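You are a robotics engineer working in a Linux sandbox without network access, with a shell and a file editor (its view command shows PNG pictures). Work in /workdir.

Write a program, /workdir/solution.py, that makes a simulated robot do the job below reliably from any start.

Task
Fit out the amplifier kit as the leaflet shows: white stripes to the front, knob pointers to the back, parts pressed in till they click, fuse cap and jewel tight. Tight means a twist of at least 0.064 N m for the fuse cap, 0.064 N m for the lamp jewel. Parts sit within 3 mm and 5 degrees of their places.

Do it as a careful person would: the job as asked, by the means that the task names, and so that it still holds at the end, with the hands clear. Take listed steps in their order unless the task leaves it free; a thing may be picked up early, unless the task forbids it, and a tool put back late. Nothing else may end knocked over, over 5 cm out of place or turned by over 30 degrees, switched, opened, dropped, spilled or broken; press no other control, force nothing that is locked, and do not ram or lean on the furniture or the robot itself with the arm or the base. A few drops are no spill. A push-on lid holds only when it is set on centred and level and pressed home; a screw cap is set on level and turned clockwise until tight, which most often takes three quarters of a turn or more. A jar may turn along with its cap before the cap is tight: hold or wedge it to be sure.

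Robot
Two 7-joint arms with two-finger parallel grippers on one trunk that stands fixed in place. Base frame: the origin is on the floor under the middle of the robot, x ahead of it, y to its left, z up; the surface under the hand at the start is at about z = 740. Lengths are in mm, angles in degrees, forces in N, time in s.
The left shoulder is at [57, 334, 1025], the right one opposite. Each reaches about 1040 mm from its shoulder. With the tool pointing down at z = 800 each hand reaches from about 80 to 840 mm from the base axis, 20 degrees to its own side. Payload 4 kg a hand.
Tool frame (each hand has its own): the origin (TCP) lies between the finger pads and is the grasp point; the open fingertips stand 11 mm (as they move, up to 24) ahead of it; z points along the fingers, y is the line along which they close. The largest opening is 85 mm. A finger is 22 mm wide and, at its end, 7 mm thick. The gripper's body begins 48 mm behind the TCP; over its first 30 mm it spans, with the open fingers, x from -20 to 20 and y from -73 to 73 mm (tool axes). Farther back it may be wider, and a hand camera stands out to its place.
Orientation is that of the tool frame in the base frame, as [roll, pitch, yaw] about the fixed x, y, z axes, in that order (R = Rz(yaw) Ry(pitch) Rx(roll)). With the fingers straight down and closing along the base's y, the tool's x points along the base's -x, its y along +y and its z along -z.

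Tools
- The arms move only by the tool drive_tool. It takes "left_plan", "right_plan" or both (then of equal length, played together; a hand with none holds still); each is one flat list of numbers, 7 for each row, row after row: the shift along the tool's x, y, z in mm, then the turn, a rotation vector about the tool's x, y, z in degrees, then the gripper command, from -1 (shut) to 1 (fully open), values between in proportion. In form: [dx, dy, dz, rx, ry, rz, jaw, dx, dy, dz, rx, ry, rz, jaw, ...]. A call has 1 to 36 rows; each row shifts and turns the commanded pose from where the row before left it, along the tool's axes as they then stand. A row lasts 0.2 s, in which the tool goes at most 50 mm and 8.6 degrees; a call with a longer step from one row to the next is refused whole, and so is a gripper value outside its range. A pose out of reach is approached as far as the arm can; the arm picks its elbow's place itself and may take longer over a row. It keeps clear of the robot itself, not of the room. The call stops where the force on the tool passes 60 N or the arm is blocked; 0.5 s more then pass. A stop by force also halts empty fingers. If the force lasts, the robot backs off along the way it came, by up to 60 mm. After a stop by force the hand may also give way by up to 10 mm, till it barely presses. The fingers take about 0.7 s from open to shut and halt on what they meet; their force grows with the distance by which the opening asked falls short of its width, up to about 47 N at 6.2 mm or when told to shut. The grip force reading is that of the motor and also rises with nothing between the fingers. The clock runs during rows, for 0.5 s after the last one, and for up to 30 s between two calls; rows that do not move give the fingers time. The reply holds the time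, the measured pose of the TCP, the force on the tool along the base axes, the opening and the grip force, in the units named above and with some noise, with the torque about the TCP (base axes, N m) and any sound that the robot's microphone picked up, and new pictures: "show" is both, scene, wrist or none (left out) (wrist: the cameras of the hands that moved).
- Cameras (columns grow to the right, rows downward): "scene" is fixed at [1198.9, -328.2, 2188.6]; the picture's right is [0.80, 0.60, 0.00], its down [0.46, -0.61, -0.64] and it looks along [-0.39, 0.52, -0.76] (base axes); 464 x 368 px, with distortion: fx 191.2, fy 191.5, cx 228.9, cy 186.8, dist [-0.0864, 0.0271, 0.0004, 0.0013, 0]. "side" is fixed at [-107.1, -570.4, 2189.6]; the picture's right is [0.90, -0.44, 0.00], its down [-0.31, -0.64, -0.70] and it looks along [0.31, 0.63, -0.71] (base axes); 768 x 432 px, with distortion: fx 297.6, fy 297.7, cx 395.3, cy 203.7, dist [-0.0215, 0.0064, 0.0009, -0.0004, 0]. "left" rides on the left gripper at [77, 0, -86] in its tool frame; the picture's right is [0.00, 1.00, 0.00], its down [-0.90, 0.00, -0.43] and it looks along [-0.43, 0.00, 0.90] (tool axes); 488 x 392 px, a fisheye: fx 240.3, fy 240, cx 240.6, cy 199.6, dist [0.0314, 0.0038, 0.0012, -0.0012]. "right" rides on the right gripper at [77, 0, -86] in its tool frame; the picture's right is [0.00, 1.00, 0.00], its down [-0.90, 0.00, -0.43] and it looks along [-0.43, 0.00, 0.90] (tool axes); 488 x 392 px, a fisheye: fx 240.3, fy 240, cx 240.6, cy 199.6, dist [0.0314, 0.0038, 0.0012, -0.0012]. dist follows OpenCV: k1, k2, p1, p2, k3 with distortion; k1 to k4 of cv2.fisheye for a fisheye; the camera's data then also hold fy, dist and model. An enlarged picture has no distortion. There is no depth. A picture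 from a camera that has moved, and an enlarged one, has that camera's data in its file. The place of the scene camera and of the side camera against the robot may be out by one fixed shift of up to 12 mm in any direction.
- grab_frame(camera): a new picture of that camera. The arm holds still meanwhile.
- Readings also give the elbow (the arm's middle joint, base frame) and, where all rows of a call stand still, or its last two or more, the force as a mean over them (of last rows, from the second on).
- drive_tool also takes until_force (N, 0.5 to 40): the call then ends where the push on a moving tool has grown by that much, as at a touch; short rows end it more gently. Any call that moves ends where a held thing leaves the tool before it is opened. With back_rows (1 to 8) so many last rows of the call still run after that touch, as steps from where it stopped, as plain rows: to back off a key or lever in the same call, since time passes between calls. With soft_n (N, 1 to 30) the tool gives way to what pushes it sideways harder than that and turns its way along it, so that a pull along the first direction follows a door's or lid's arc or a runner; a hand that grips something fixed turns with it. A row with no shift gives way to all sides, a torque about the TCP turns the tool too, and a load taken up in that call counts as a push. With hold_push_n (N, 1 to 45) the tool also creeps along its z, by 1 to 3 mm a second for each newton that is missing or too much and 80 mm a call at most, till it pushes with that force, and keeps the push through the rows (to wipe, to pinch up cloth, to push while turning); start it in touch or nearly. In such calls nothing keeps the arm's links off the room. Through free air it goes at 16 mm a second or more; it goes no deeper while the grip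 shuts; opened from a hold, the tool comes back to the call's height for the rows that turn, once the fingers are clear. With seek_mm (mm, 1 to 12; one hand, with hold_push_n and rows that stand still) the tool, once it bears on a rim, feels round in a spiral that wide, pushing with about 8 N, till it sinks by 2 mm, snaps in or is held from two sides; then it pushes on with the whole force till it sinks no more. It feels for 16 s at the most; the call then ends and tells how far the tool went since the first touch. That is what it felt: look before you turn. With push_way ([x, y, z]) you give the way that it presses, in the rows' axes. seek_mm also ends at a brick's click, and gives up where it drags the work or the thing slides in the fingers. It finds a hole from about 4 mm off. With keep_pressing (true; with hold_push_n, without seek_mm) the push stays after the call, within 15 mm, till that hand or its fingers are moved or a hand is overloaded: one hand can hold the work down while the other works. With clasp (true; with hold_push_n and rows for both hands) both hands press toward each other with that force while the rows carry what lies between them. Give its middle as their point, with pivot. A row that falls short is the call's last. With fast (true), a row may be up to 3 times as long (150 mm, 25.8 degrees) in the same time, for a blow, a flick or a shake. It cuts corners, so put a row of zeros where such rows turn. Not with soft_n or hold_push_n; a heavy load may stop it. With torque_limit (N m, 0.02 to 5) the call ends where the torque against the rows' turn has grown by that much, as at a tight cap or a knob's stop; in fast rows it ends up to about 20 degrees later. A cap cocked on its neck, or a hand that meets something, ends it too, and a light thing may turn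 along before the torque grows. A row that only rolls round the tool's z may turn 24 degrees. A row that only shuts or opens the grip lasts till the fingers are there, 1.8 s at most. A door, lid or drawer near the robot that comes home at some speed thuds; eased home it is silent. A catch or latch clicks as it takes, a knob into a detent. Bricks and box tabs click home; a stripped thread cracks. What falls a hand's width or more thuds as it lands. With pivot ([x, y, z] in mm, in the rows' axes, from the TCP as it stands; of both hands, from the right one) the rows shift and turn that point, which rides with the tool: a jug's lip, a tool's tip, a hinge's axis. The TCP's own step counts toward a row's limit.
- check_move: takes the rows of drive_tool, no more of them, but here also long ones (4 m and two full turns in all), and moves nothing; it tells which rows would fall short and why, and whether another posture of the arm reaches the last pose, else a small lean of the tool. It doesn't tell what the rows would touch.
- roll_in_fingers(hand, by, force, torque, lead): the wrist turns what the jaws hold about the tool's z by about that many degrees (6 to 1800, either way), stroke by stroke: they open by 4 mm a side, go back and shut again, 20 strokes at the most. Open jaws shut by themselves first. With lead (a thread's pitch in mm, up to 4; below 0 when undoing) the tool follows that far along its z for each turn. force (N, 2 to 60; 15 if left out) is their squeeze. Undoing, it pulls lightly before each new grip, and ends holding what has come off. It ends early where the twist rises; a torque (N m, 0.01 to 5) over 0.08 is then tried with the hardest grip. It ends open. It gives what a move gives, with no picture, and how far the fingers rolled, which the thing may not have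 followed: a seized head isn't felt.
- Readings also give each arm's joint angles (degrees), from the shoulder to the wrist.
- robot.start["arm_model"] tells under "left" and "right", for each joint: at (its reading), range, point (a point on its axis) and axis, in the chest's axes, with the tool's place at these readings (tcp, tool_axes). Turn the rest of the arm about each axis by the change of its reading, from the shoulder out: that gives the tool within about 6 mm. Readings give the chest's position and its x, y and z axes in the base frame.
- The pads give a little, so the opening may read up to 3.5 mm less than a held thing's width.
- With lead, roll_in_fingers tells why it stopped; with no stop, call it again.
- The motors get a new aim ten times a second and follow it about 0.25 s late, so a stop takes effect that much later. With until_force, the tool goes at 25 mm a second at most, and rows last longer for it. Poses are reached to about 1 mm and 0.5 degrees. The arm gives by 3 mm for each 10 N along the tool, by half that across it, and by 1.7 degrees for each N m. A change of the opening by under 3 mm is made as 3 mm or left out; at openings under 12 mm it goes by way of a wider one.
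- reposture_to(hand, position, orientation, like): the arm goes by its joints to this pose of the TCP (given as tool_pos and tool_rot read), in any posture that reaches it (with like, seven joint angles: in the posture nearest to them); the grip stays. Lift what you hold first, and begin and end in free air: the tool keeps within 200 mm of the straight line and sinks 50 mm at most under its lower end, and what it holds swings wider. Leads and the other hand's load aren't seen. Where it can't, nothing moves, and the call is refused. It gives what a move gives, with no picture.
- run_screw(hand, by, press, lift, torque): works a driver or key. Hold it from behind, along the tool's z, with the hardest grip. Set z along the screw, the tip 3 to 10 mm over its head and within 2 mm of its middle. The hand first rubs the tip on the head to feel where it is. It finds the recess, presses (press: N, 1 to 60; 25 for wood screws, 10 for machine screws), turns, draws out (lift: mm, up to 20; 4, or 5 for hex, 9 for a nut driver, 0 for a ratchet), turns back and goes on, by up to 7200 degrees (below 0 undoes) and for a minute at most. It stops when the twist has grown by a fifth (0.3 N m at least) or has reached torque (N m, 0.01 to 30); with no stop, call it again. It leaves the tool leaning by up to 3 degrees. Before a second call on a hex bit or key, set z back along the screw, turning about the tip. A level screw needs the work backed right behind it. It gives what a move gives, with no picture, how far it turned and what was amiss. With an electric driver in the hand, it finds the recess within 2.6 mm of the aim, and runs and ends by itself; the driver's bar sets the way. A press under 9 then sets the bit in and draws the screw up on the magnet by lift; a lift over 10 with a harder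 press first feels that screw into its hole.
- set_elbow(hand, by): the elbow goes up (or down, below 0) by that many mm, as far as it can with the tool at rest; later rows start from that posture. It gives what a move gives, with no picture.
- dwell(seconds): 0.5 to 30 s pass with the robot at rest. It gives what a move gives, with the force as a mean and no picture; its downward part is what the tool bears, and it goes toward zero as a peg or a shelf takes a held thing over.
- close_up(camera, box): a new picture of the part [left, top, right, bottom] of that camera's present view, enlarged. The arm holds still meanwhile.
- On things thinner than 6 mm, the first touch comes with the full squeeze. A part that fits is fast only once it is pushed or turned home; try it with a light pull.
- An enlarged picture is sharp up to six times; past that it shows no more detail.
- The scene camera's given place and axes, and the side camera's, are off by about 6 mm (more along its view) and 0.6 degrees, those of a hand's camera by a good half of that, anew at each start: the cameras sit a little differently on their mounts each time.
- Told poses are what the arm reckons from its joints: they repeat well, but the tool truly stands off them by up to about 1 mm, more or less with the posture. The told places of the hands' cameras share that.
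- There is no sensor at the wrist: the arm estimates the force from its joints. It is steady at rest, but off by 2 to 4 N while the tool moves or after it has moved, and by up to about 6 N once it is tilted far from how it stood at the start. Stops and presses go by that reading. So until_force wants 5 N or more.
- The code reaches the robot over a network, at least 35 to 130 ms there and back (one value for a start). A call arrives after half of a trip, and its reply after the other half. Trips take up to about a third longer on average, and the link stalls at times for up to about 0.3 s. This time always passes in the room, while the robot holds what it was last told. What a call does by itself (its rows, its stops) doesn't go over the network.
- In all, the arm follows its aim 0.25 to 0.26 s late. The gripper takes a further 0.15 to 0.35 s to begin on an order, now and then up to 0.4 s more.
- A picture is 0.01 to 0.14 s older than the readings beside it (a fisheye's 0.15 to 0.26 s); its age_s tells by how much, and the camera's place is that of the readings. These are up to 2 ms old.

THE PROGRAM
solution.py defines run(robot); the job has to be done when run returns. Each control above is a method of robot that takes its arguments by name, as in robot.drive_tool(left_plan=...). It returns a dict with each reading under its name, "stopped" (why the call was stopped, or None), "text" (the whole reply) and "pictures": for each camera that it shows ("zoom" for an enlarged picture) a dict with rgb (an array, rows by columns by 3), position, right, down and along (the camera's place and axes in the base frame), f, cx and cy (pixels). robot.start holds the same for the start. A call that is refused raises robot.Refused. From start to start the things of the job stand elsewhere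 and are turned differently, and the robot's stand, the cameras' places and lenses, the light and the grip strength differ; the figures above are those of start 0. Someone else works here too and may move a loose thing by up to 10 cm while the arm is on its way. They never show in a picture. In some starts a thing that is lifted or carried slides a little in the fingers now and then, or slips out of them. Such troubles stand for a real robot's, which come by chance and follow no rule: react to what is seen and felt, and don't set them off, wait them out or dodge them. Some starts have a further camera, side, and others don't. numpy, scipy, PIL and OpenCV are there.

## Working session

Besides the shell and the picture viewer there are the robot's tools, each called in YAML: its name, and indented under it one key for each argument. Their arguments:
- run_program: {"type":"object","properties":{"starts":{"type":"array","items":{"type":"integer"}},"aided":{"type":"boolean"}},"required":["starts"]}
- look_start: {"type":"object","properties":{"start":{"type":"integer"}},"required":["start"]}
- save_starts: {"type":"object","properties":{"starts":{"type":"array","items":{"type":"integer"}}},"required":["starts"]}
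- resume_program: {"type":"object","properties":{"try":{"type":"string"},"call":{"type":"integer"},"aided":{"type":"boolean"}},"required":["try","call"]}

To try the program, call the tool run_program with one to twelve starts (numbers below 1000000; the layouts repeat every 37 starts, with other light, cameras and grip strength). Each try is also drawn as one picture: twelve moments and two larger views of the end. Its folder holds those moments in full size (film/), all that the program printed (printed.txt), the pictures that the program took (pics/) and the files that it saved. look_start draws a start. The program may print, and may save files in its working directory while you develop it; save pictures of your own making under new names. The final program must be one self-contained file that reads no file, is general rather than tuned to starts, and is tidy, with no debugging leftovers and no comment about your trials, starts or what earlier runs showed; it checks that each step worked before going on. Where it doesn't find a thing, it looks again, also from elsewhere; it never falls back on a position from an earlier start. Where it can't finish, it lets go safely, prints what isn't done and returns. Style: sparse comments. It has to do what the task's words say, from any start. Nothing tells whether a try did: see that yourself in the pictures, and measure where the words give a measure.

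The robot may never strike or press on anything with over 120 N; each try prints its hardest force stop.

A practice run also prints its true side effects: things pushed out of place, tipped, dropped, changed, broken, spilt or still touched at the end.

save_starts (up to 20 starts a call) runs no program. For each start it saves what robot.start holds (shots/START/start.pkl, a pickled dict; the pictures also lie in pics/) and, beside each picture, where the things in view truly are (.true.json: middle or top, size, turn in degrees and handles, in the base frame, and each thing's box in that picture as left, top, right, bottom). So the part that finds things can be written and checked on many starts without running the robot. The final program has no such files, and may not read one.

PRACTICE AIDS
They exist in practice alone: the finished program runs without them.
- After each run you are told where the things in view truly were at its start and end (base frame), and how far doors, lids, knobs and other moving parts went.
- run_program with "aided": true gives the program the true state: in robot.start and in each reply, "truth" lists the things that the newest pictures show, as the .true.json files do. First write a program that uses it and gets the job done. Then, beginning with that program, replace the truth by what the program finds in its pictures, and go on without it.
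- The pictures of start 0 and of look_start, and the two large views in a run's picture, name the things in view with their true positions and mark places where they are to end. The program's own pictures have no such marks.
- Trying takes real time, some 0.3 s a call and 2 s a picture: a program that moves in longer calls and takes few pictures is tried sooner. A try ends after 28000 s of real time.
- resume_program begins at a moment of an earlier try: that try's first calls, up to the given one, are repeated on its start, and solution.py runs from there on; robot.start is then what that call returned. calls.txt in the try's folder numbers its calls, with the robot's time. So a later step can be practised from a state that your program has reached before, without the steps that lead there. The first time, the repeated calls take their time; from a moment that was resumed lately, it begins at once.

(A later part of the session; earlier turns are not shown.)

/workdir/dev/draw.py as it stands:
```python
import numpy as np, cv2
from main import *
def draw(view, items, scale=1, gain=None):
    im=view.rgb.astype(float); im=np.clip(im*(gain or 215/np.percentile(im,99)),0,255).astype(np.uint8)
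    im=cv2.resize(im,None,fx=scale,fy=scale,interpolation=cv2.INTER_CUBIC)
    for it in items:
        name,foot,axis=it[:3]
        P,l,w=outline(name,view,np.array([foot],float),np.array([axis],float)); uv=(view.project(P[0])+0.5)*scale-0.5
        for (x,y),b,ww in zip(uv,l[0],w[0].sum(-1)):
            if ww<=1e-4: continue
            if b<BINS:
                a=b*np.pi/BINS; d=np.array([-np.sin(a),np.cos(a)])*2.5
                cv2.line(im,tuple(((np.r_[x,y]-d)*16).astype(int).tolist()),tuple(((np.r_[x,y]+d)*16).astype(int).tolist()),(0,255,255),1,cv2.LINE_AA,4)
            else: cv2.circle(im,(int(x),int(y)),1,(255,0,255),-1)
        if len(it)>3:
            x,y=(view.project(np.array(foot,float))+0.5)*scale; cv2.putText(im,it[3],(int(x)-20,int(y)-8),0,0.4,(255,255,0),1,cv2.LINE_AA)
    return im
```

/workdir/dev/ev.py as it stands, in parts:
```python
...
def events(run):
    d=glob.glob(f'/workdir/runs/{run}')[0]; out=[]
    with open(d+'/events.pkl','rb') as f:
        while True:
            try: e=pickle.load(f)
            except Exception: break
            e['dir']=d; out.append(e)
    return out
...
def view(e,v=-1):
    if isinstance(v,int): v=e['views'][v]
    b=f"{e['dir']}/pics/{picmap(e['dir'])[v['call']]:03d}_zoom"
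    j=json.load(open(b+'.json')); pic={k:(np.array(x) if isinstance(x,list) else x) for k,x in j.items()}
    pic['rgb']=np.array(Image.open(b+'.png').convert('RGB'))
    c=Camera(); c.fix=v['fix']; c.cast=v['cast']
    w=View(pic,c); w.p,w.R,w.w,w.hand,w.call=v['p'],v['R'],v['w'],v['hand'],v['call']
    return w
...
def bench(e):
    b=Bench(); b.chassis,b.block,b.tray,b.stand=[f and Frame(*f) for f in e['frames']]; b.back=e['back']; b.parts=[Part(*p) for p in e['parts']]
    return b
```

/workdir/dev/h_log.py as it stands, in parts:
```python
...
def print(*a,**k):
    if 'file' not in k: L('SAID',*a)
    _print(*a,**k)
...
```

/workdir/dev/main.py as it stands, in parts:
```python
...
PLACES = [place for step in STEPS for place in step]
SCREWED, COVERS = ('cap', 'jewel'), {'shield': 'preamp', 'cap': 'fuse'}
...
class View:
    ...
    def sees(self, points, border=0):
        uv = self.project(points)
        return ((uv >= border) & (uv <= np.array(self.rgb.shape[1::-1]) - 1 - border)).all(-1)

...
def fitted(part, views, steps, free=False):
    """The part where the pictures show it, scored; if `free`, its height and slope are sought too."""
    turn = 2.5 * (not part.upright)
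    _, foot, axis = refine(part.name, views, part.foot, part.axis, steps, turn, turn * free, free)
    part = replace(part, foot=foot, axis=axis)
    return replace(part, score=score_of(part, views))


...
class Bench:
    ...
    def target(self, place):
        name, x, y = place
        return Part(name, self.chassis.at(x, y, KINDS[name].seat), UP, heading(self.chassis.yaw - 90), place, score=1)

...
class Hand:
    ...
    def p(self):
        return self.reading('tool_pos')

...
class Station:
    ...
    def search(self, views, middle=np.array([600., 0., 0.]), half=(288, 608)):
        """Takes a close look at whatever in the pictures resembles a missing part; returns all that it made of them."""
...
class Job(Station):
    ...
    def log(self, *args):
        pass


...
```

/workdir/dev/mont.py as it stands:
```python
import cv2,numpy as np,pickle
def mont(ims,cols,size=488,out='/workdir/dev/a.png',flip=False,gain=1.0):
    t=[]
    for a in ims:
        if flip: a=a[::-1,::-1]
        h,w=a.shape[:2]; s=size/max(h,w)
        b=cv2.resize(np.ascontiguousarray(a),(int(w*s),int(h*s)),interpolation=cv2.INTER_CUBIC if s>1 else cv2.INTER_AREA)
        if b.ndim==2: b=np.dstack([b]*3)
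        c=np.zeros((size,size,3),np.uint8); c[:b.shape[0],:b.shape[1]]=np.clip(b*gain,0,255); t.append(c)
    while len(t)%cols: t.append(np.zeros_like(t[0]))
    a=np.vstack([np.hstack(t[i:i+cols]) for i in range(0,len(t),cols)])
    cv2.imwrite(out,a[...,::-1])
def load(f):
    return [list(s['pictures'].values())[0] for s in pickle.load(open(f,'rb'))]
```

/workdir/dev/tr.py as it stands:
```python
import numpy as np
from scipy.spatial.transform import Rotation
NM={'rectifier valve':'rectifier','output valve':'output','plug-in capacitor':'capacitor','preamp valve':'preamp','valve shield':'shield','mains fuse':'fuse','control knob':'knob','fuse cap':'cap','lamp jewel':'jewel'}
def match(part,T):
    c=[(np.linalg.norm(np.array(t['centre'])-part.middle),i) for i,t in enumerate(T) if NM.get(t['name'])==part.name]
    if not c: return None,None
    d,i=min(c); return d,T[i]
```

run_program:
  starts: [18]
  aided: true

```text
start 18: the program ran to its end; ended at 169 s after 102 calls; force stops 0; side effects: none; picture: runs/033_start18/film.png
truly, at the start (base frame, mm): amplifier chassis middle [579.0, 146.0, 799.0], turned 173.0 degrees; output valve middle [726.0, 481.0, 795.0], turned -70.0 degrees; output valve middle [726.0, 349.0, 795.0], turned -125.0 degrees; rectifier valve middle [726.0, 415.0, 797.0], turned -40.0 degrees; plug-in capacitor middle [660.0, 481.0, 782.0], turned -105.0 degrees; plug-in capacitor middle [660.0, 349.0, 782.0], turned -60.0 degrees; preamp valve middle [540.0, 351.0, 754.0], turned -10.0 degrees; preamp valve middle [539.0, 490.0, 754.0], turned -6.0 degrees; preamp valve middle [594.0, 415.0, 781.0], turned -50.0 degrees; preamp valve middle [594.0, 349.0, 781.0], turned -115.0 degrees; valve shield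 middle [720.0, -175.0, 786.0], turned -84.0 degrees; valve shield middle [727.0, -241.0, 786.0], turned -84.0 degrees; valve shield middle [743.0, -315.0, 786.0], turned -4.0 degrees; valve shield middle [668.0, -313.0, 786.0], turned -84.0 degrees; control knob middle [656.0, -178.0, 755.0], turned -59.0 degrees; control knob middle [670.0, -219.0, 755.0], turned -124.0 degrees
truly, at the end (base frame, mm): amplifier chassis middle [579.0, 146.0, 799.0], turned 173.0 degrees; output valve middle [726.0, 481.0, 795.0], turned -70.0 degrees; output valve middle [726.0, 349.0, 795.0], turned -125.0 degrees; rectifier valve middle [726.0, 415.0, 797.0], turned -40.0 degrees; plug-in capacitor middle [660.0, 481.0, 782.0], turned -105.0 degrees; plug-in capacitor middle [660.0, 349.0, 782.0], turned -60.0 degrees; preamp valve middle [540.0, 351.0, 754.0], turned -10.0 degrees; preamp valve middle [539.0, 490.0, 754.0], turned -6.0 degrees; preamp valve middle [594.0, 415.0, 781.0], turned -50.0 degrees; preamp valve middle [594.0, 349.0, 781.0], turned -115.0 degrees; valve shield middle [720.0, -175.0, 786.0], turned -84.0 degrees; valve shield middle [727.0, -241.0, 786.0], turned -84.0 degrees; valve shield middle [743.0, -315.0, 786.0], turned -4.0 degrees; valve shield middle [668.0, -313.0, 786.0], turned -84.0 degrees; control knob middle [656.0, -178.0, 755.0], turned -59.0 degrees; control knob middle [670.0, -219.0, 755.0], turned -124.0 degrees
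```

```bash
cd /workdir; cut -c1- runs/033_start18/log.txt
```

```text
   1   12.2    reposture left [ 600.  150. 1050.]
 102  169.2 long mean [ 0.55  0.33  0.09  0.06 -0.11  0.13] sd [0.34 0.33 0.27 0.14 0.15 0.09]
 102  169.2 wait mean [ 0.56  0.36 -0.02  0.07 -0.1   0.13] sd [0.35 0.36 0.28 0.15 0.15 0.12]
 102  169.2 small mean [ 0.71  0.51 -0.07  0.07 -0.1   0.14] sd [0.34 0.42 0.22 0.15 0.15 0.12]
 102  169.2 down 30 mean [ 0.55  0.5  -0.13  0.08 -0.08  0.08] sd [0.32 0.27 0.25 0.14 0.17 0.1 ]
 102  169.2 down slow mean [ 0.43  0.42 -0.31  0.08 -0.08  0.07] sd [0.21 0.48 0.22 0.14 0.17 0.1 ]
 102  169.2 down 10 mean [ 0.71  0.51 -0.27  0.08 -0.08  0.07] sd [0.28 0.44 0.28 0.14 0.17 0.1 ]
 102  169.2 dither mean [ 0.62  0.59 -0.11  0.08 -0.09  0.09] sd [0.3  0.47 0.28 0.14 0.16 0.1 ]
 102  169.2 [[ 0.15  0.44  0.38  0.21  0.83  0.19  0.72  0.34  0.44  0.58]
 [-0.11 -0.12 -0.45  0.59  0.2   0.6   0.87  0.64  0.95  1.03]
 [-0.21 -0.51 -0.02 -0.47 -0.54 -0.15  0.07 -0.48 -0.27 -0.56]]
```

```bash
cd /workdir; python3 - <<'E'
import glob,re,collections
S=collections.defaultdict(collections.Counter); F=collections.defaultdict(list)
for d in sorted(glob.glob('runs/030_*')):
    name=None; tr=''
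    for l in open(d+'/log.txt'):
        w=l.split()
        if len(w)>3 and w[2]=='LEG': name=w[3]+('' if '(' in l else '_stop'); tr=''
        elif len(w)>2 and w[2] in('FASTEN','RECOVER'): name=None
        elif name and 'probe' in l: tr+='P' if float(w[3])<5 else 'p'
        elif name and 'seek_' in l: tr+='s'
        elif name and 'set_in' in l:
            z=float(l.strip()[:-1].split('[')[-1].split()[-1]); S[name][tr+w[3][0]+('' if z<4 or w[3][0]=='F' else f'{round(z/4)*4}')]+=1; tr=''
        elif name and 'snap' in l: F[name].append(int(re.search(r'hold_=(\d+)',l).group(1)) if 'hold_' in l else 0)
for n in S: print(n,dict(S[n]),dict(collections.Counter(F[n])))
E
grep -h stroke runs/030_start25/log.txt | awk '{printf "%s:%s ", $5,$NF} END{print ""}'; grep -h stroke runs/030_start7/log.txt | awk '{printf "%s:%s ", $5,$NF} END{print ""}'; for s in 6 18 22 30 31 4; do grep -h stroke runs/030_start$s/log.txt | awk '{a[$4]=a[$4]" "$NF; b[$4]=$5"/"$6"/"$7} END{for(k in a) print k,b[k],substr(a[k],length(a[k])-34)}'; done; grep -h "aim " runs/030_*/log.txt | sed -E 's/.*fresh ([0-9]+).*/\1/' | sort -n | uniq -c | tr '\n' ' '
```

```text
rectifier {'psT': 1, 'T': 7} {25: 8}
output {'T': 15} {25: 15}
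capacitor {'T': 16} {35: 12, 25: 4}
preamp {'T': 32} {25: 31, 35: 1}
preamp_stop {'T': 9, 'psT': 2, 'pspF': 1, 'psT8': 1} {}
shield {'PT16': 11, 'PT12': 1, 'T': 14, 'psT': 4, 'pT16': 1} {35: 20, 0: 1, 25: 10}
fuse {'PT': 6, 'psPT': 2} {}
cap {'T': 3, 'psT': 2, 'PT12': 2, 'psT12': 1} {}
jewel {'psT': 4, 'T': 3, 'PT4': 1} {}
knob {'T': 21, 'psT': 10, 'PT12': 1} {35: 16, 25: 6, 45: 10}
cap_stop {'T': 1} {}
output_stop {'T': 5, 'pspF': 22, 'psT': 1, 'psPT12': 1} {}
capacitor_stop {'T': 1} {}
shield_stop {'T': 2} {}
rectifier_stop {'T': 1} {}
0.0:-0.01 120.0:-0.01 240.0:0.01 360.0:0.05 480.0:0.03 600.0:0.02 720.0:-0.09 840.0:0.05 960.0:0.19 1080.0:0.45 0.0:0.07 90.0:0.09 180.0:-0.02 270.0:-0.02 360.0:-0.02 450.0:0.01 540.0:0.07 630.0:-0.03 720.0:0.05 810.0:-0.13 900.0:0.01 990.0:0.19 1080.0:0.27 
0.0:0.14 45.0:0.09 90.0:0.11 135.0:0.16 180.0:-0.01 225.0:0.02 270.0:0.01 315.0:-0.05 360.0:0.13 405.0:-0.06 450.0:-0.05 495.0:0.11 540.0:0.15 585.0:-0.02 630.0:-0.05 675.0:0.1 720.0:-0.02 765.0:0.25 810.0:0.03 855.0:0.17 900.0:-0.06 945.0:0.05 990.0:-0.03 1035.0:0.36 1080.0:0.42 0.0:0.17 90.0:-0.0 180.0:0.07 270.0:0.03 360.0:-0.1 450.0:0.02 540.0:0.14 630.0:0.05 720.0:-0.12 810.0:0.06 900.0:0.01 990.0:0.06 1080.0:0.2 1170.0:0.38 
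cap 1200.0/120.0/8.0 .02 -0.14 0.05 -0.04 0.04 0.31 0.29
jewel 1080.0/90.0/0.0 -0.22 0.06 -0.14 0.12 0.06 0.2 0.25
cap 1080.0/60.0/-12.0 0.04 -0.11 0.07 0.02 0.02 0.33 0.55
jewel 1170.0/90.0/0.0 -0.04 0.08 0.05 0.08 0.02 0.29 0.27
cap 1080.0/120.0/-8.0 0.07 0.12 0.11 -0.15 0.01 0.21 0.43
jewel 1080.0/90.0/0.0 0.05 -0.14 0.04 0.03 0.14 0.28 0.33
cap 1080.0/120.0/-4.0 0.05 -0.06 0.05 0.04 0.07 0.24 0.43
jewel 1170.0/90.0/0.0 1 -0.04 -0.03 -0.07 -0.07 0.29 0.32
cap 1200.0/120.0/-4.0  -0.15 -0.12 0.06 0.04 0.11 0.3 0.5
jewel 1080.0/90.0/0.0 0.07 0.01 0.09 -0.01 0.01 0.27 0.29
jewel 1080.0/90.0/0.0 03 -0.06 -0.08 -0.03 0.13 0.15 0.49
      6 0      28 1      32 2      47 3      11 4      29 5       4 6       1 7 
```

```bash
cd /workdir; for s in 4 6 7 18 22 25 30 31; do echo == $s; grep -A16 "LEG cap .*'cap'" runs/030_start$s/log.txt | sed '/stroke/,$d' | grep -E "probe|set_in|seek|until|reach|SAID" | cut -c13-130| sed 's/the force on the.*//'; done | head -60; grep -h "pop" runs/030_start*/log.txt | wc -l
```

```text
== 4
  reach cap 0.73 moved [ 0.8 -3.6  0. ] no truth
   drive until=8 [450.1  89.6 864.1] F [-2.1 -1.6  0.5] w 22.8  
   drive until=8 [450.5  90.  864.1] F [-3.4 -1.7  0.3] w 22.8  
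  probe 7.8 [-1.51 -1.24 -2.35]
   drive hold_=10 seek_=3 [451.   93.1 848.4] F [-0.2 -2.4  0. ] w 22.8  it sank and bears again, or is held from two 
  set_in True off [ 2.1  3.6 13.5]
  reach cap 0.36 moved [-0.6 -3.5  0. ] no truth
   drive until=8 [450.4  87.6 862.8] F [ 1.2 -1.  -1.1] w 31.2  
SAID cap: the fingers met something on the way down
== 6
  reach cap 1.35 moved [1.2 0.6 0. ] no truth
   drive until=8 [ 590.2 -289.6  835.6] F [-0.9  1.2  0.6] w 22.3  
  set_in True off [0.9 0.1 0.5]
  reach cap 1.03 moved [0.6 0.6 0. ] no truth
== 7
  reach cap 1.44 moved [0.5 0.9 0. ] no truth
   drive until=8 [ 788.4 -154.9  850.6] F [-2.4 -1.9  2. ] w 22.4  
  probe 2.2 [-2.87  3.32  0.8 ]
  set_in True off [-0.2  0.2 12.7]
  reach cap 1.01 moved [-1.2  0.2  0. ] no truth
== 18
  reach cap 1.58 moved [ 1.  -1.2  0. ] no truth
   drive until=8 [747.7 200.7 837.5] F [ 0.6 -0.5  0.7] w 22.4  
  set_in True off [0.2 1.2 0.5]
  reach cap 0.87 moved [0.1 0.3 0. ] no truth
== 22
  reach cap 1.47 moved [ 0.8 -0.2  0. ] no truth
   drive until=8 [591.9 171.5 848.4] F [-1.3  0.2  1.4] w 22.3  
  probe 7.2 [-0.33 -0.05 -0.05]
   drive hold_=10 seek_=3 [591.3 171.6 835.5] F [-1.2 -1.   2.8] w 22.3  it sank and bears again, or is held from two 
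  set_in True off [ 0.2 -0.   0.2]
  reach cap 0.86 moved [0.4 0.2 0. ] no truth
== 25
  reach cap 1.23 moved [ 0.8 -0.3  0. ] no truth
   drive until=8 [507.9  89.3 848.2] F [ 1.  -1.   1.4] w 22.8  
  probe 8.1 [-1.11 -2.   -2.29]
   drive hold_=10 seek_=3 [506.   90.1 835.7] F [ 4.5 -3.   0.5] w 22.8  it sank and bears again, or is held from two 
  set_in True off [-1.7  0.2  0.5]
  reach cap 1.04 moved [0.3 0.1 0. ] no truth
== 30
  reach cap 1.19 moved [ 0.9 -0.4  0. ] no truth
   drive until=8 [450.7 156.3 835.3] F [0.  1.6 0.9] w 22.9  
  set_in True off [-0.6 -0.1  0.3]
  reach cap 0.95 moved [0.  0.6 0. ] no truth
== 31
  reach cap 1.44 moved [1.1 1.2 0. ] no truth
   drive until=8 [500.  235.  849.2] F [ 1.1 -0.9  2.2] w 22.8  
  probe 1.4 [-4.23  4.15 -0.4 ]
  set_in True off [-0. -0. 13.]
  reach cap 1.08 moved [-0.1  0.1  0. ] no truth
5
```

```bash
cd /workdir; grep -h "reach fuse" runs/030_start*/log.txt runs/026_start*/log.txt| cut -c13-; python3 - <<'E'
import glob,re,collections,numpy as np
S=collections.defaultdict(list)
for d in sorted(glob.glob('runs/030_*')):
    for l in open(d+'/log.txt'):
        m=re.search(r'reach (\w+) ([\d.]+) moved \[(.*?)\]( err \[(.*?)\] tilt (\d+))?',l)
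        if m:
            mv=np.array(m[3].split(),float); e=np.array(m[5].split(),float) if m[5] else np.full(3,np.nan)
            S[m[1]+('_L' if m[6] and int(m[6])>45 else '')].append((float(m[2]),np.hypot(*mv[:2]),np.hypot(*e[:2]),np.hypot(*(e-mv)[:2])))
for n,a in S.items():
    a=np.array(a); ok=(a[:,0]>0.5)&(a[:,1]<5); print(n,len(a),ok.sum(),'score min/med',a[ok,0].min(),np.median(a[ok,0]),'moved',np.median(a[ok,1]).round(1),a[ok,1].max().round(1),'err after',np.nanmedian(a[ok,2]).round(1),np.nanmax(a[ok,2]).round(1),'before',np.nanmedian(a[ok,3]).round(1),np.nanmax(a[ok,3]).round(1))
E
grep -B2 -A8 "SAID knob" runs/030_start7/log.txt | cut -c1-130; grep -h "examine shield" runs/030_start7/log.txt | cut -c1-130
```

```text
  reach fuse 0.54 moved [ 3.1 -1.2  0. ] err [0.9 0.1 0. ] tilt 0/0
  reach fuse 1.01 moved [-3.   3.6  0. ] err [-3.3  3.7  0. ] tilt 0/0
  reach fuse 1.77 moved [0.5 0.7 0. ] err [ 0.6 -0.3  0. ] tilt 0/0
  reach fuse 1.59 moved [0.6 0.4 0. ] err [0.5 1.3 0. ] tilt 0/0
  reach fuse 0.75 moved [-5.8  4.3  0. ] err [-6.1  3.4 -0. ] tilt 0/0
  reach fuse 0.93 moved [-0.9  2.9  0. ] err [-0.8  1.6 -0. ] tilt 0/0
  reach fuse 1.50 moved [ 6.  -5.3  0. ] err [-0.2  1.3  0. ] tilt 0/0
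  reach fuse 1.82 moved [0.3 0.  0. ] err [-1.2  1.6  0. ] tilt 0/0
  reach fuse 1.45 moved [0.1 0.1 0. ] err [-0.5  0.1 -0. ] tilt 0/0
  reach fuse 1.39 moved [-0.2  0.8  0. ] err [-1.2  0.   0. ] tilt 0/0
  reach fuse 1.17 moved [0.  0.3 0. ] err [-1.9 -0.5 -0. ] tilt 0/0
  reach fuse 1.42 moved [ 0.5 -0.6  0. ] err [0.  0.7 0. ] tilt 0/0
  reach fuse 0.68 moved [ 0.3 -1.5  0. ] err [-1.9 -0.3 -0. ] tilt 0/0
  reach fuse 1.55 moved [ 0.9 -0.4  0. ] err [0.5 0.  0. ] tilt 0/0
  reach fuse 1.04 moved [-0.2 -0.2  0. ] err [-0.3 -1.5  0. ] tilt 0/0
  reach fuse 1.37 moved [-0.1 -0.3  0. ] err [-0.8 -0.5  0. ] tilt 0/0
  reach fuse 1.40 moved [0.3 0.3 0. ] err [-0.3  0.3 -0. ] tilt 0/0
  reach fuse 1.71 moved [0.5 0.1 0. ] err [-0.4 -0.4  0. ] tilt 0/0
rectifier 12 12 score min/med 0.51 1.045 moved 0.9 1.5 err after 0.9 1.7 before 1.0 1.6
output 19 18 score min/med 0.96 1.15 moved 0.8 1.5 err after 0.8 2.1 before 0.9 1.7
capacitor 18 17 score min/med 0.83 1.11 moved 0.8 1.8 err after 0.8 1.8 before 0.7 2.0
preamp 46 44 score min/med 0.68 1.135 moved 0.7 3.2 err after 0.9 1.7 before 0.9 2.6
preamp_L 18 18 score min/med 0.99 1.36 moved 0.8 3.9 err after 0.8 3.6 before 1.0 1.6
shield 33 33 score min/med 0.55 1.61 moved 1.1 2.4 err after 0.9 1.7 before 1.2 2.5
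fuse 10 8 score min/med 0.54 1.42 moved 0.8 4.7 err after 1.3 5.0 before 1.1 2.6
cap 18 16 score min/med 0.73 1.135 moved 0.9 3.7 err after nan nan before nan nan
jewel 17 16 score min/med 0.75 0.9850000000000001 moved 0.9 2.3 err after nan nan before nan nan
knob 38 33 score min/med 0.61 1.04 moved 0.8 2.5 err after 1.0 1.8 before 1.0 2.0
output_L 15 15 score min/med 0.82 1.66 moved 1.3 3.7 err after 1.1 3.1 before 1.3 2.4
capacitor_L 1 1 score min/med 1.39 1.39 moved 0.6 0.6 err after 0.8 0.8 before 1.4 1.4
shield_L 2 2 score min/med 1.11 1.2000000000000002 moved 1.7 2.6 err after 0.8 1.1 before 2.2 3.2
1409 2123.8 LEG knob [ 710. -392.  755.] R [ 0.  9. 13.] spin 45.0 cost 9 ('knob', 90, -66) 2750
1415 2134.1   reach knob 0.06 moved [3.6 3.6 0. ] no truth
1415 2134.1 SAID knob: it is not where it was
1415 2134.1 RECOVER
1429 2160.4  examine knob 0.00->0.06 [ 707.7 -379.9  755. ] [0. 0. 1.] no truth
1442 2180.8  search ['knob'] 2
1455 2201.2  examine knob 1.06->1.19 [ 659.7 -426.9  755. ] [0. 0. 1.] err [-0.3 -0.9  0. ] tilt 0/0 dyaw -0
1455 2201.2 LEG knob [ 660. -427.  755.] R [-12.     7.07  13.  ] spin 245.0 cost 14 ('knob', 90, -66) 2809
1459 2210.7   reach knob 1.38 moved [-0.9  0.6  0. ] err [-1.2 -0.3  0. ] tilt 0/0 dyaw -0
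1464 2218.2   took w 19.5
1471 2231.3   hold w 19.5 was err [-0.3 -0.3  0.3] tilt 0/0 dyaw -0 | turned 0.4
 150  239.5  examine shield 1.32->1.30 [ 714.9 -517.7  764.5] [-0.89 -0.46  0.  ] err [-0.1  0.3  0.5] tilt 90/90
 865 1385.8  examine shield 0.00->1.27 [ 519.4 -270.9  780. ] [0. 0. 1.] err [-0.6 -0.9  0. ] tilt 0/0<stdin>:10: RuntimeWarning: All-NaN slice encountered
```

```bash
cd /workdir/dev; cat > t27.py <<'E'
from ev import *
import collections
S=collections.defaultdict(list)
for d in sorted(glob.glob('/workdir/runs/030_*')):
    b=None
    if d[-2:] in('18','t4','t6'): continue
    for e in events(d.split('/')[-1]):
        if e['kind']=='state': b=bench(e)
        if e['kind'] in('mark','reach') and b:
            v=view(e); done={p.home for p in b.parts}
            for pl in PLACES:
                t=b.target(pl)
                if pl[0] in COVERS and (COVERS[pl[0]],)+pl[1:] not in done: continue
                if any((k,)+pl[1:] in done for k in COVERS if COVERS[k]==pl[0]): continue
                if v.sees(np.array([t.foot,t.top]),25).all(): S[pl[0],pl in done].append(fitted(t,[v],(1.2,0.6,0.3)).score)
for k in sorted(S): print(k,len(S[k]),np.percentile(S[k],[0,10,50,90,100]).round(2))
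E
python3 t27.py
```

```text
('cap', True) 5 [0.86 0.9  1.02 1.06 1.08]
('capacitor', True) 12 [0.83 0.83 0.92 0.99 1.03]
('jewel', True) 5 [0.75 0.76 0.79 0.96 1.03]
('knob', False) 7 [0.05 0.05 0.07 0.08 0.08]
('knob', True) 20 [0.82 0.85 0.91 1.   1.06]
('output', True) 14 [0.97 1.12 1.49 1.64 1.87]
('preamp', False) 1 [0.27 0.27 0.27 0.27 0.27]
('preamp', True) 44 [0.68 0.83 0.99 1.12 1.18]
('rectifier', True) 9 [0.5  0.54 1.11 1.32 1.36]
('shield', False) 44 [0.14 0.17 0.23 0.29 0.33]
```

```bash
cd /workdir && ls -la src dev | head -100 && wc -l src/*.py && cat dev/build.sh && df -h /workdir | tail -1
```

```text
dev:
total 2948
drwxr-xr-x 2 agent agent    4096 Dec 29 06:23 .
drwxr-xr-x 8 agent agent    4096 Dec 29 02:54 ..
-rw-r--r-- 1 agent agent  884036 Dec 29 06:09 a.png
-rw-r--r-- 1 agent agent 1260010 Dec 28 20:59 b.png
-rw-r--r-- 1 agent agent     415 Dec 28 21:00 ba.pkl
-rw-r--r-- 1 agent agent    2764 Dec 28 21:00 ba.py
-rw-r--r-- 1 agent agent    1007 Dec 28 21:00 ba2.py
-rwxr-xr-x 1 agent agent     167 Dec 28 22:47 build.sh
-rw-r--r-- 1 agent agent     734 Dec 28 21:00 cam.py
-rw-r--r-- 1 agent agent   77584 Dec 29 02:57 cases.pkl
-rw-r--r-- 1 agent agent    1009 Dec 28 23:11 draw.py
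-rw-r--r-- 1 agent agent     383 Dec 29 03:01 ds.py
-rw-r--r-- 1 agent agent    1416 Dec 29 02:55 ev.py
-rw-r--r-- 1 agent agent   61109 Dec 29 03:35 f1.pkl
-rw-r--r-- 1 agent agent   36778 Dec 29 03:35 f2.pkl
-rw-r--r-- 1 agent agent    1266 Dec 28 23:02 fake.py
-rw-r--r-- 1 agent agent    6698 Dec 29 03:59 h_log.py
-rw-r--r-- 1 agent agent    1303 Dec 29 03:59 h_resume.py
-rw-r--r-- 1 agent agent    1465 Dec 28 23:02 h_survey.py
-rw-r--r-- 1 agent agent    1324 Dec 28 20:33 head.py
-rw-r--r-- 1 agent agent   22229 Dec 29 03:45 hw.pkl
-rw-r--r-- 1 agent agent    3491 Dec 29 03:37 lay.py
-rw-r--r-- 1 agent agent     294 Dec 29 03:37 laysum.sh
-rw-r--r-- 1 agent agent    7931 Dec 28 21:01 lib0.py
-rw-r--r-- 1 agent agent   88329 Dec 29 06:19 main.py
-rw-r--r-- 1 agent agent    1262 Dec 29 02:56 map.py
-rw-r--r-- 1 agent agent  301311 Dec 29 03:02 mk.pkl
-rw-r--r-- 1 agent agent    2104 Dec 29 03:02 mk.py
-rwxr-xr-x 1 agent agent     184 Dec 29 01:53 mon.sh
-rw-r--r-- 1 agent agent     725 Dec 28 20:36 mont.py
-rw-r--r-- 1 agent agent    1528 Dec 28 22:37 reach.py
-rw-r--r-- 1 agent agent   44483 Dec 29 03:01 rows.pkl
-rw-r--r-- 1 agent agent     442 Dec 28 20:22 summ.py
-rw-r--r-- 1 agent agent     541 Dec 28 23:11 sv.py
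-rw-r--r-- 1 agent agent     749 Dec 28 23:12 t1.py
-rw-r--r-- 1 agent agent    1959 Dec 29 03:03 t10.py
-rw-r--r-- 1 agent agent     375 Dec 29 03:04 t11.py
-rw-r--r-- 1 agent agent    1034 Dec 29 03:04 t12.py
-rw-r--r-- 1 agent agent     402 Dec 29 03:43 t13.py
-rw-r--r-- 1 agent agent     695 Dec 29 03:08 t14.py
-rw-r--r-- 1 agent agent     555 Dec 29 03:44 t15.py
-rw-r--r-- 1 agent agent     793 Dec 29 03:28 t16.py
-rw-r--r-- 1 agent agent     353 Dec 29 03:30 t17.py
-rw-r--r-- 1 agent agent     348 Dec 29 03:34 t18.py
-rw-r--r-- 1 agent agent     422 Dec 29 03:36 t19.py
-rw-r--r-- 1 agent agent    1260 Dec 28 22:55 t2.py
-rw-r--r-- 1 agent agent     847 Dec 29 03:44 t20.py
-rw-r--r-- 1 agent agent     922 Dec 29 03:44 t21.py
-rw-r--r-- 1 agent agent    1042 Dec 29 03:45 t22.py
-rw-r--r-- 1 agent agent    1747 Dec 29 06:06 t23.py
-rw-r--r-- 1 agent agent    1658 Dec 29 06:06 t24.py
-rw-r--r-- 1 agent agent     616 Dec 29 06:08 t25.py
-rw-r--r-- 1 agent agent     755 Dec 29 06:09 t26.py
-rw-r--r-- 1 agent agent     800 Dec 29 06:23 t27.py
-rw-r--r-- 1 agent agent    1010 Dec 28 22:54 t3.py
-rw-r--r-- 1 agent agent    1319 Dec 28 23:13 t4.py
-rw-r--r-- 1 agent agent     586 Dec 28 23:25 t5.py
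-rw-r--r-- 1 agent agent    1175 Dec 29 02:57 t6.py
-rw-r--r-- 1 agent agent     958 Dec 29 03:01 t7.py
-rw-r--r-- 1 agent agent    1213 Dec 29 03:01 t8.py
-rw-r--r-- 1 agent agent    1424 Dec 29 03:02 t9.py
-rw-r--r-- 1 agent agent     481 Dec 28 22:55 tr.py
-rw-r--r-- 1 agent agent     534 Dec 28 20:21 truth.py
-rw-r--r-- 1 agent agent    1073 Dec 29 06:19 x_a.py

src:
total 112
drwxr-xr-x 2 agent agent  4096 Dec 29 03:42 .
drwxr-xr-x 8 agent agent  4096 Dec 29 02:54 ..
-rw-r--r-- 1 agent agent  4730 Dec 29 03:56 a_base.py
-rw-r--r-- 1 agent agent 13680 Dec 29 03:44 b_vision.py
-rw-r--r-- 1 agent agent 21023 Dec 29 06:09 c_find.py
-rw-r--r-- 1 agent agent 14147 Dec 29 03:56 d_arm.py
-rw-r--r-- 1 agent agent  8827 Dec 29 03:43 e_plan.py
-rw-r--r-- 1 agent agent 10961 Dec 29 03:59 f_eyes.py
-rw-r--r-- 1 agent agent 14961 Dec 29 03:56 g_job.py
  109 src/a_base.py
  260 src/b_vision.py
  405 src/c_find.py
  290 src/d_arm.py
  174 src/e_plan.py
  200 src/f_eyes.py
  322 src/g_job.py
 1760 total
#!/bin/bash
cd /workdir; cat src/[a-y]_*.py > dev/main.py
if [ "$1" == "final" ]; then cp dev/main.py solution.py; else cat dev/main.py ${1:+dev/$1} > solution.py; fi
/dev/vda        252G  3.4G   78G   5% /
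```

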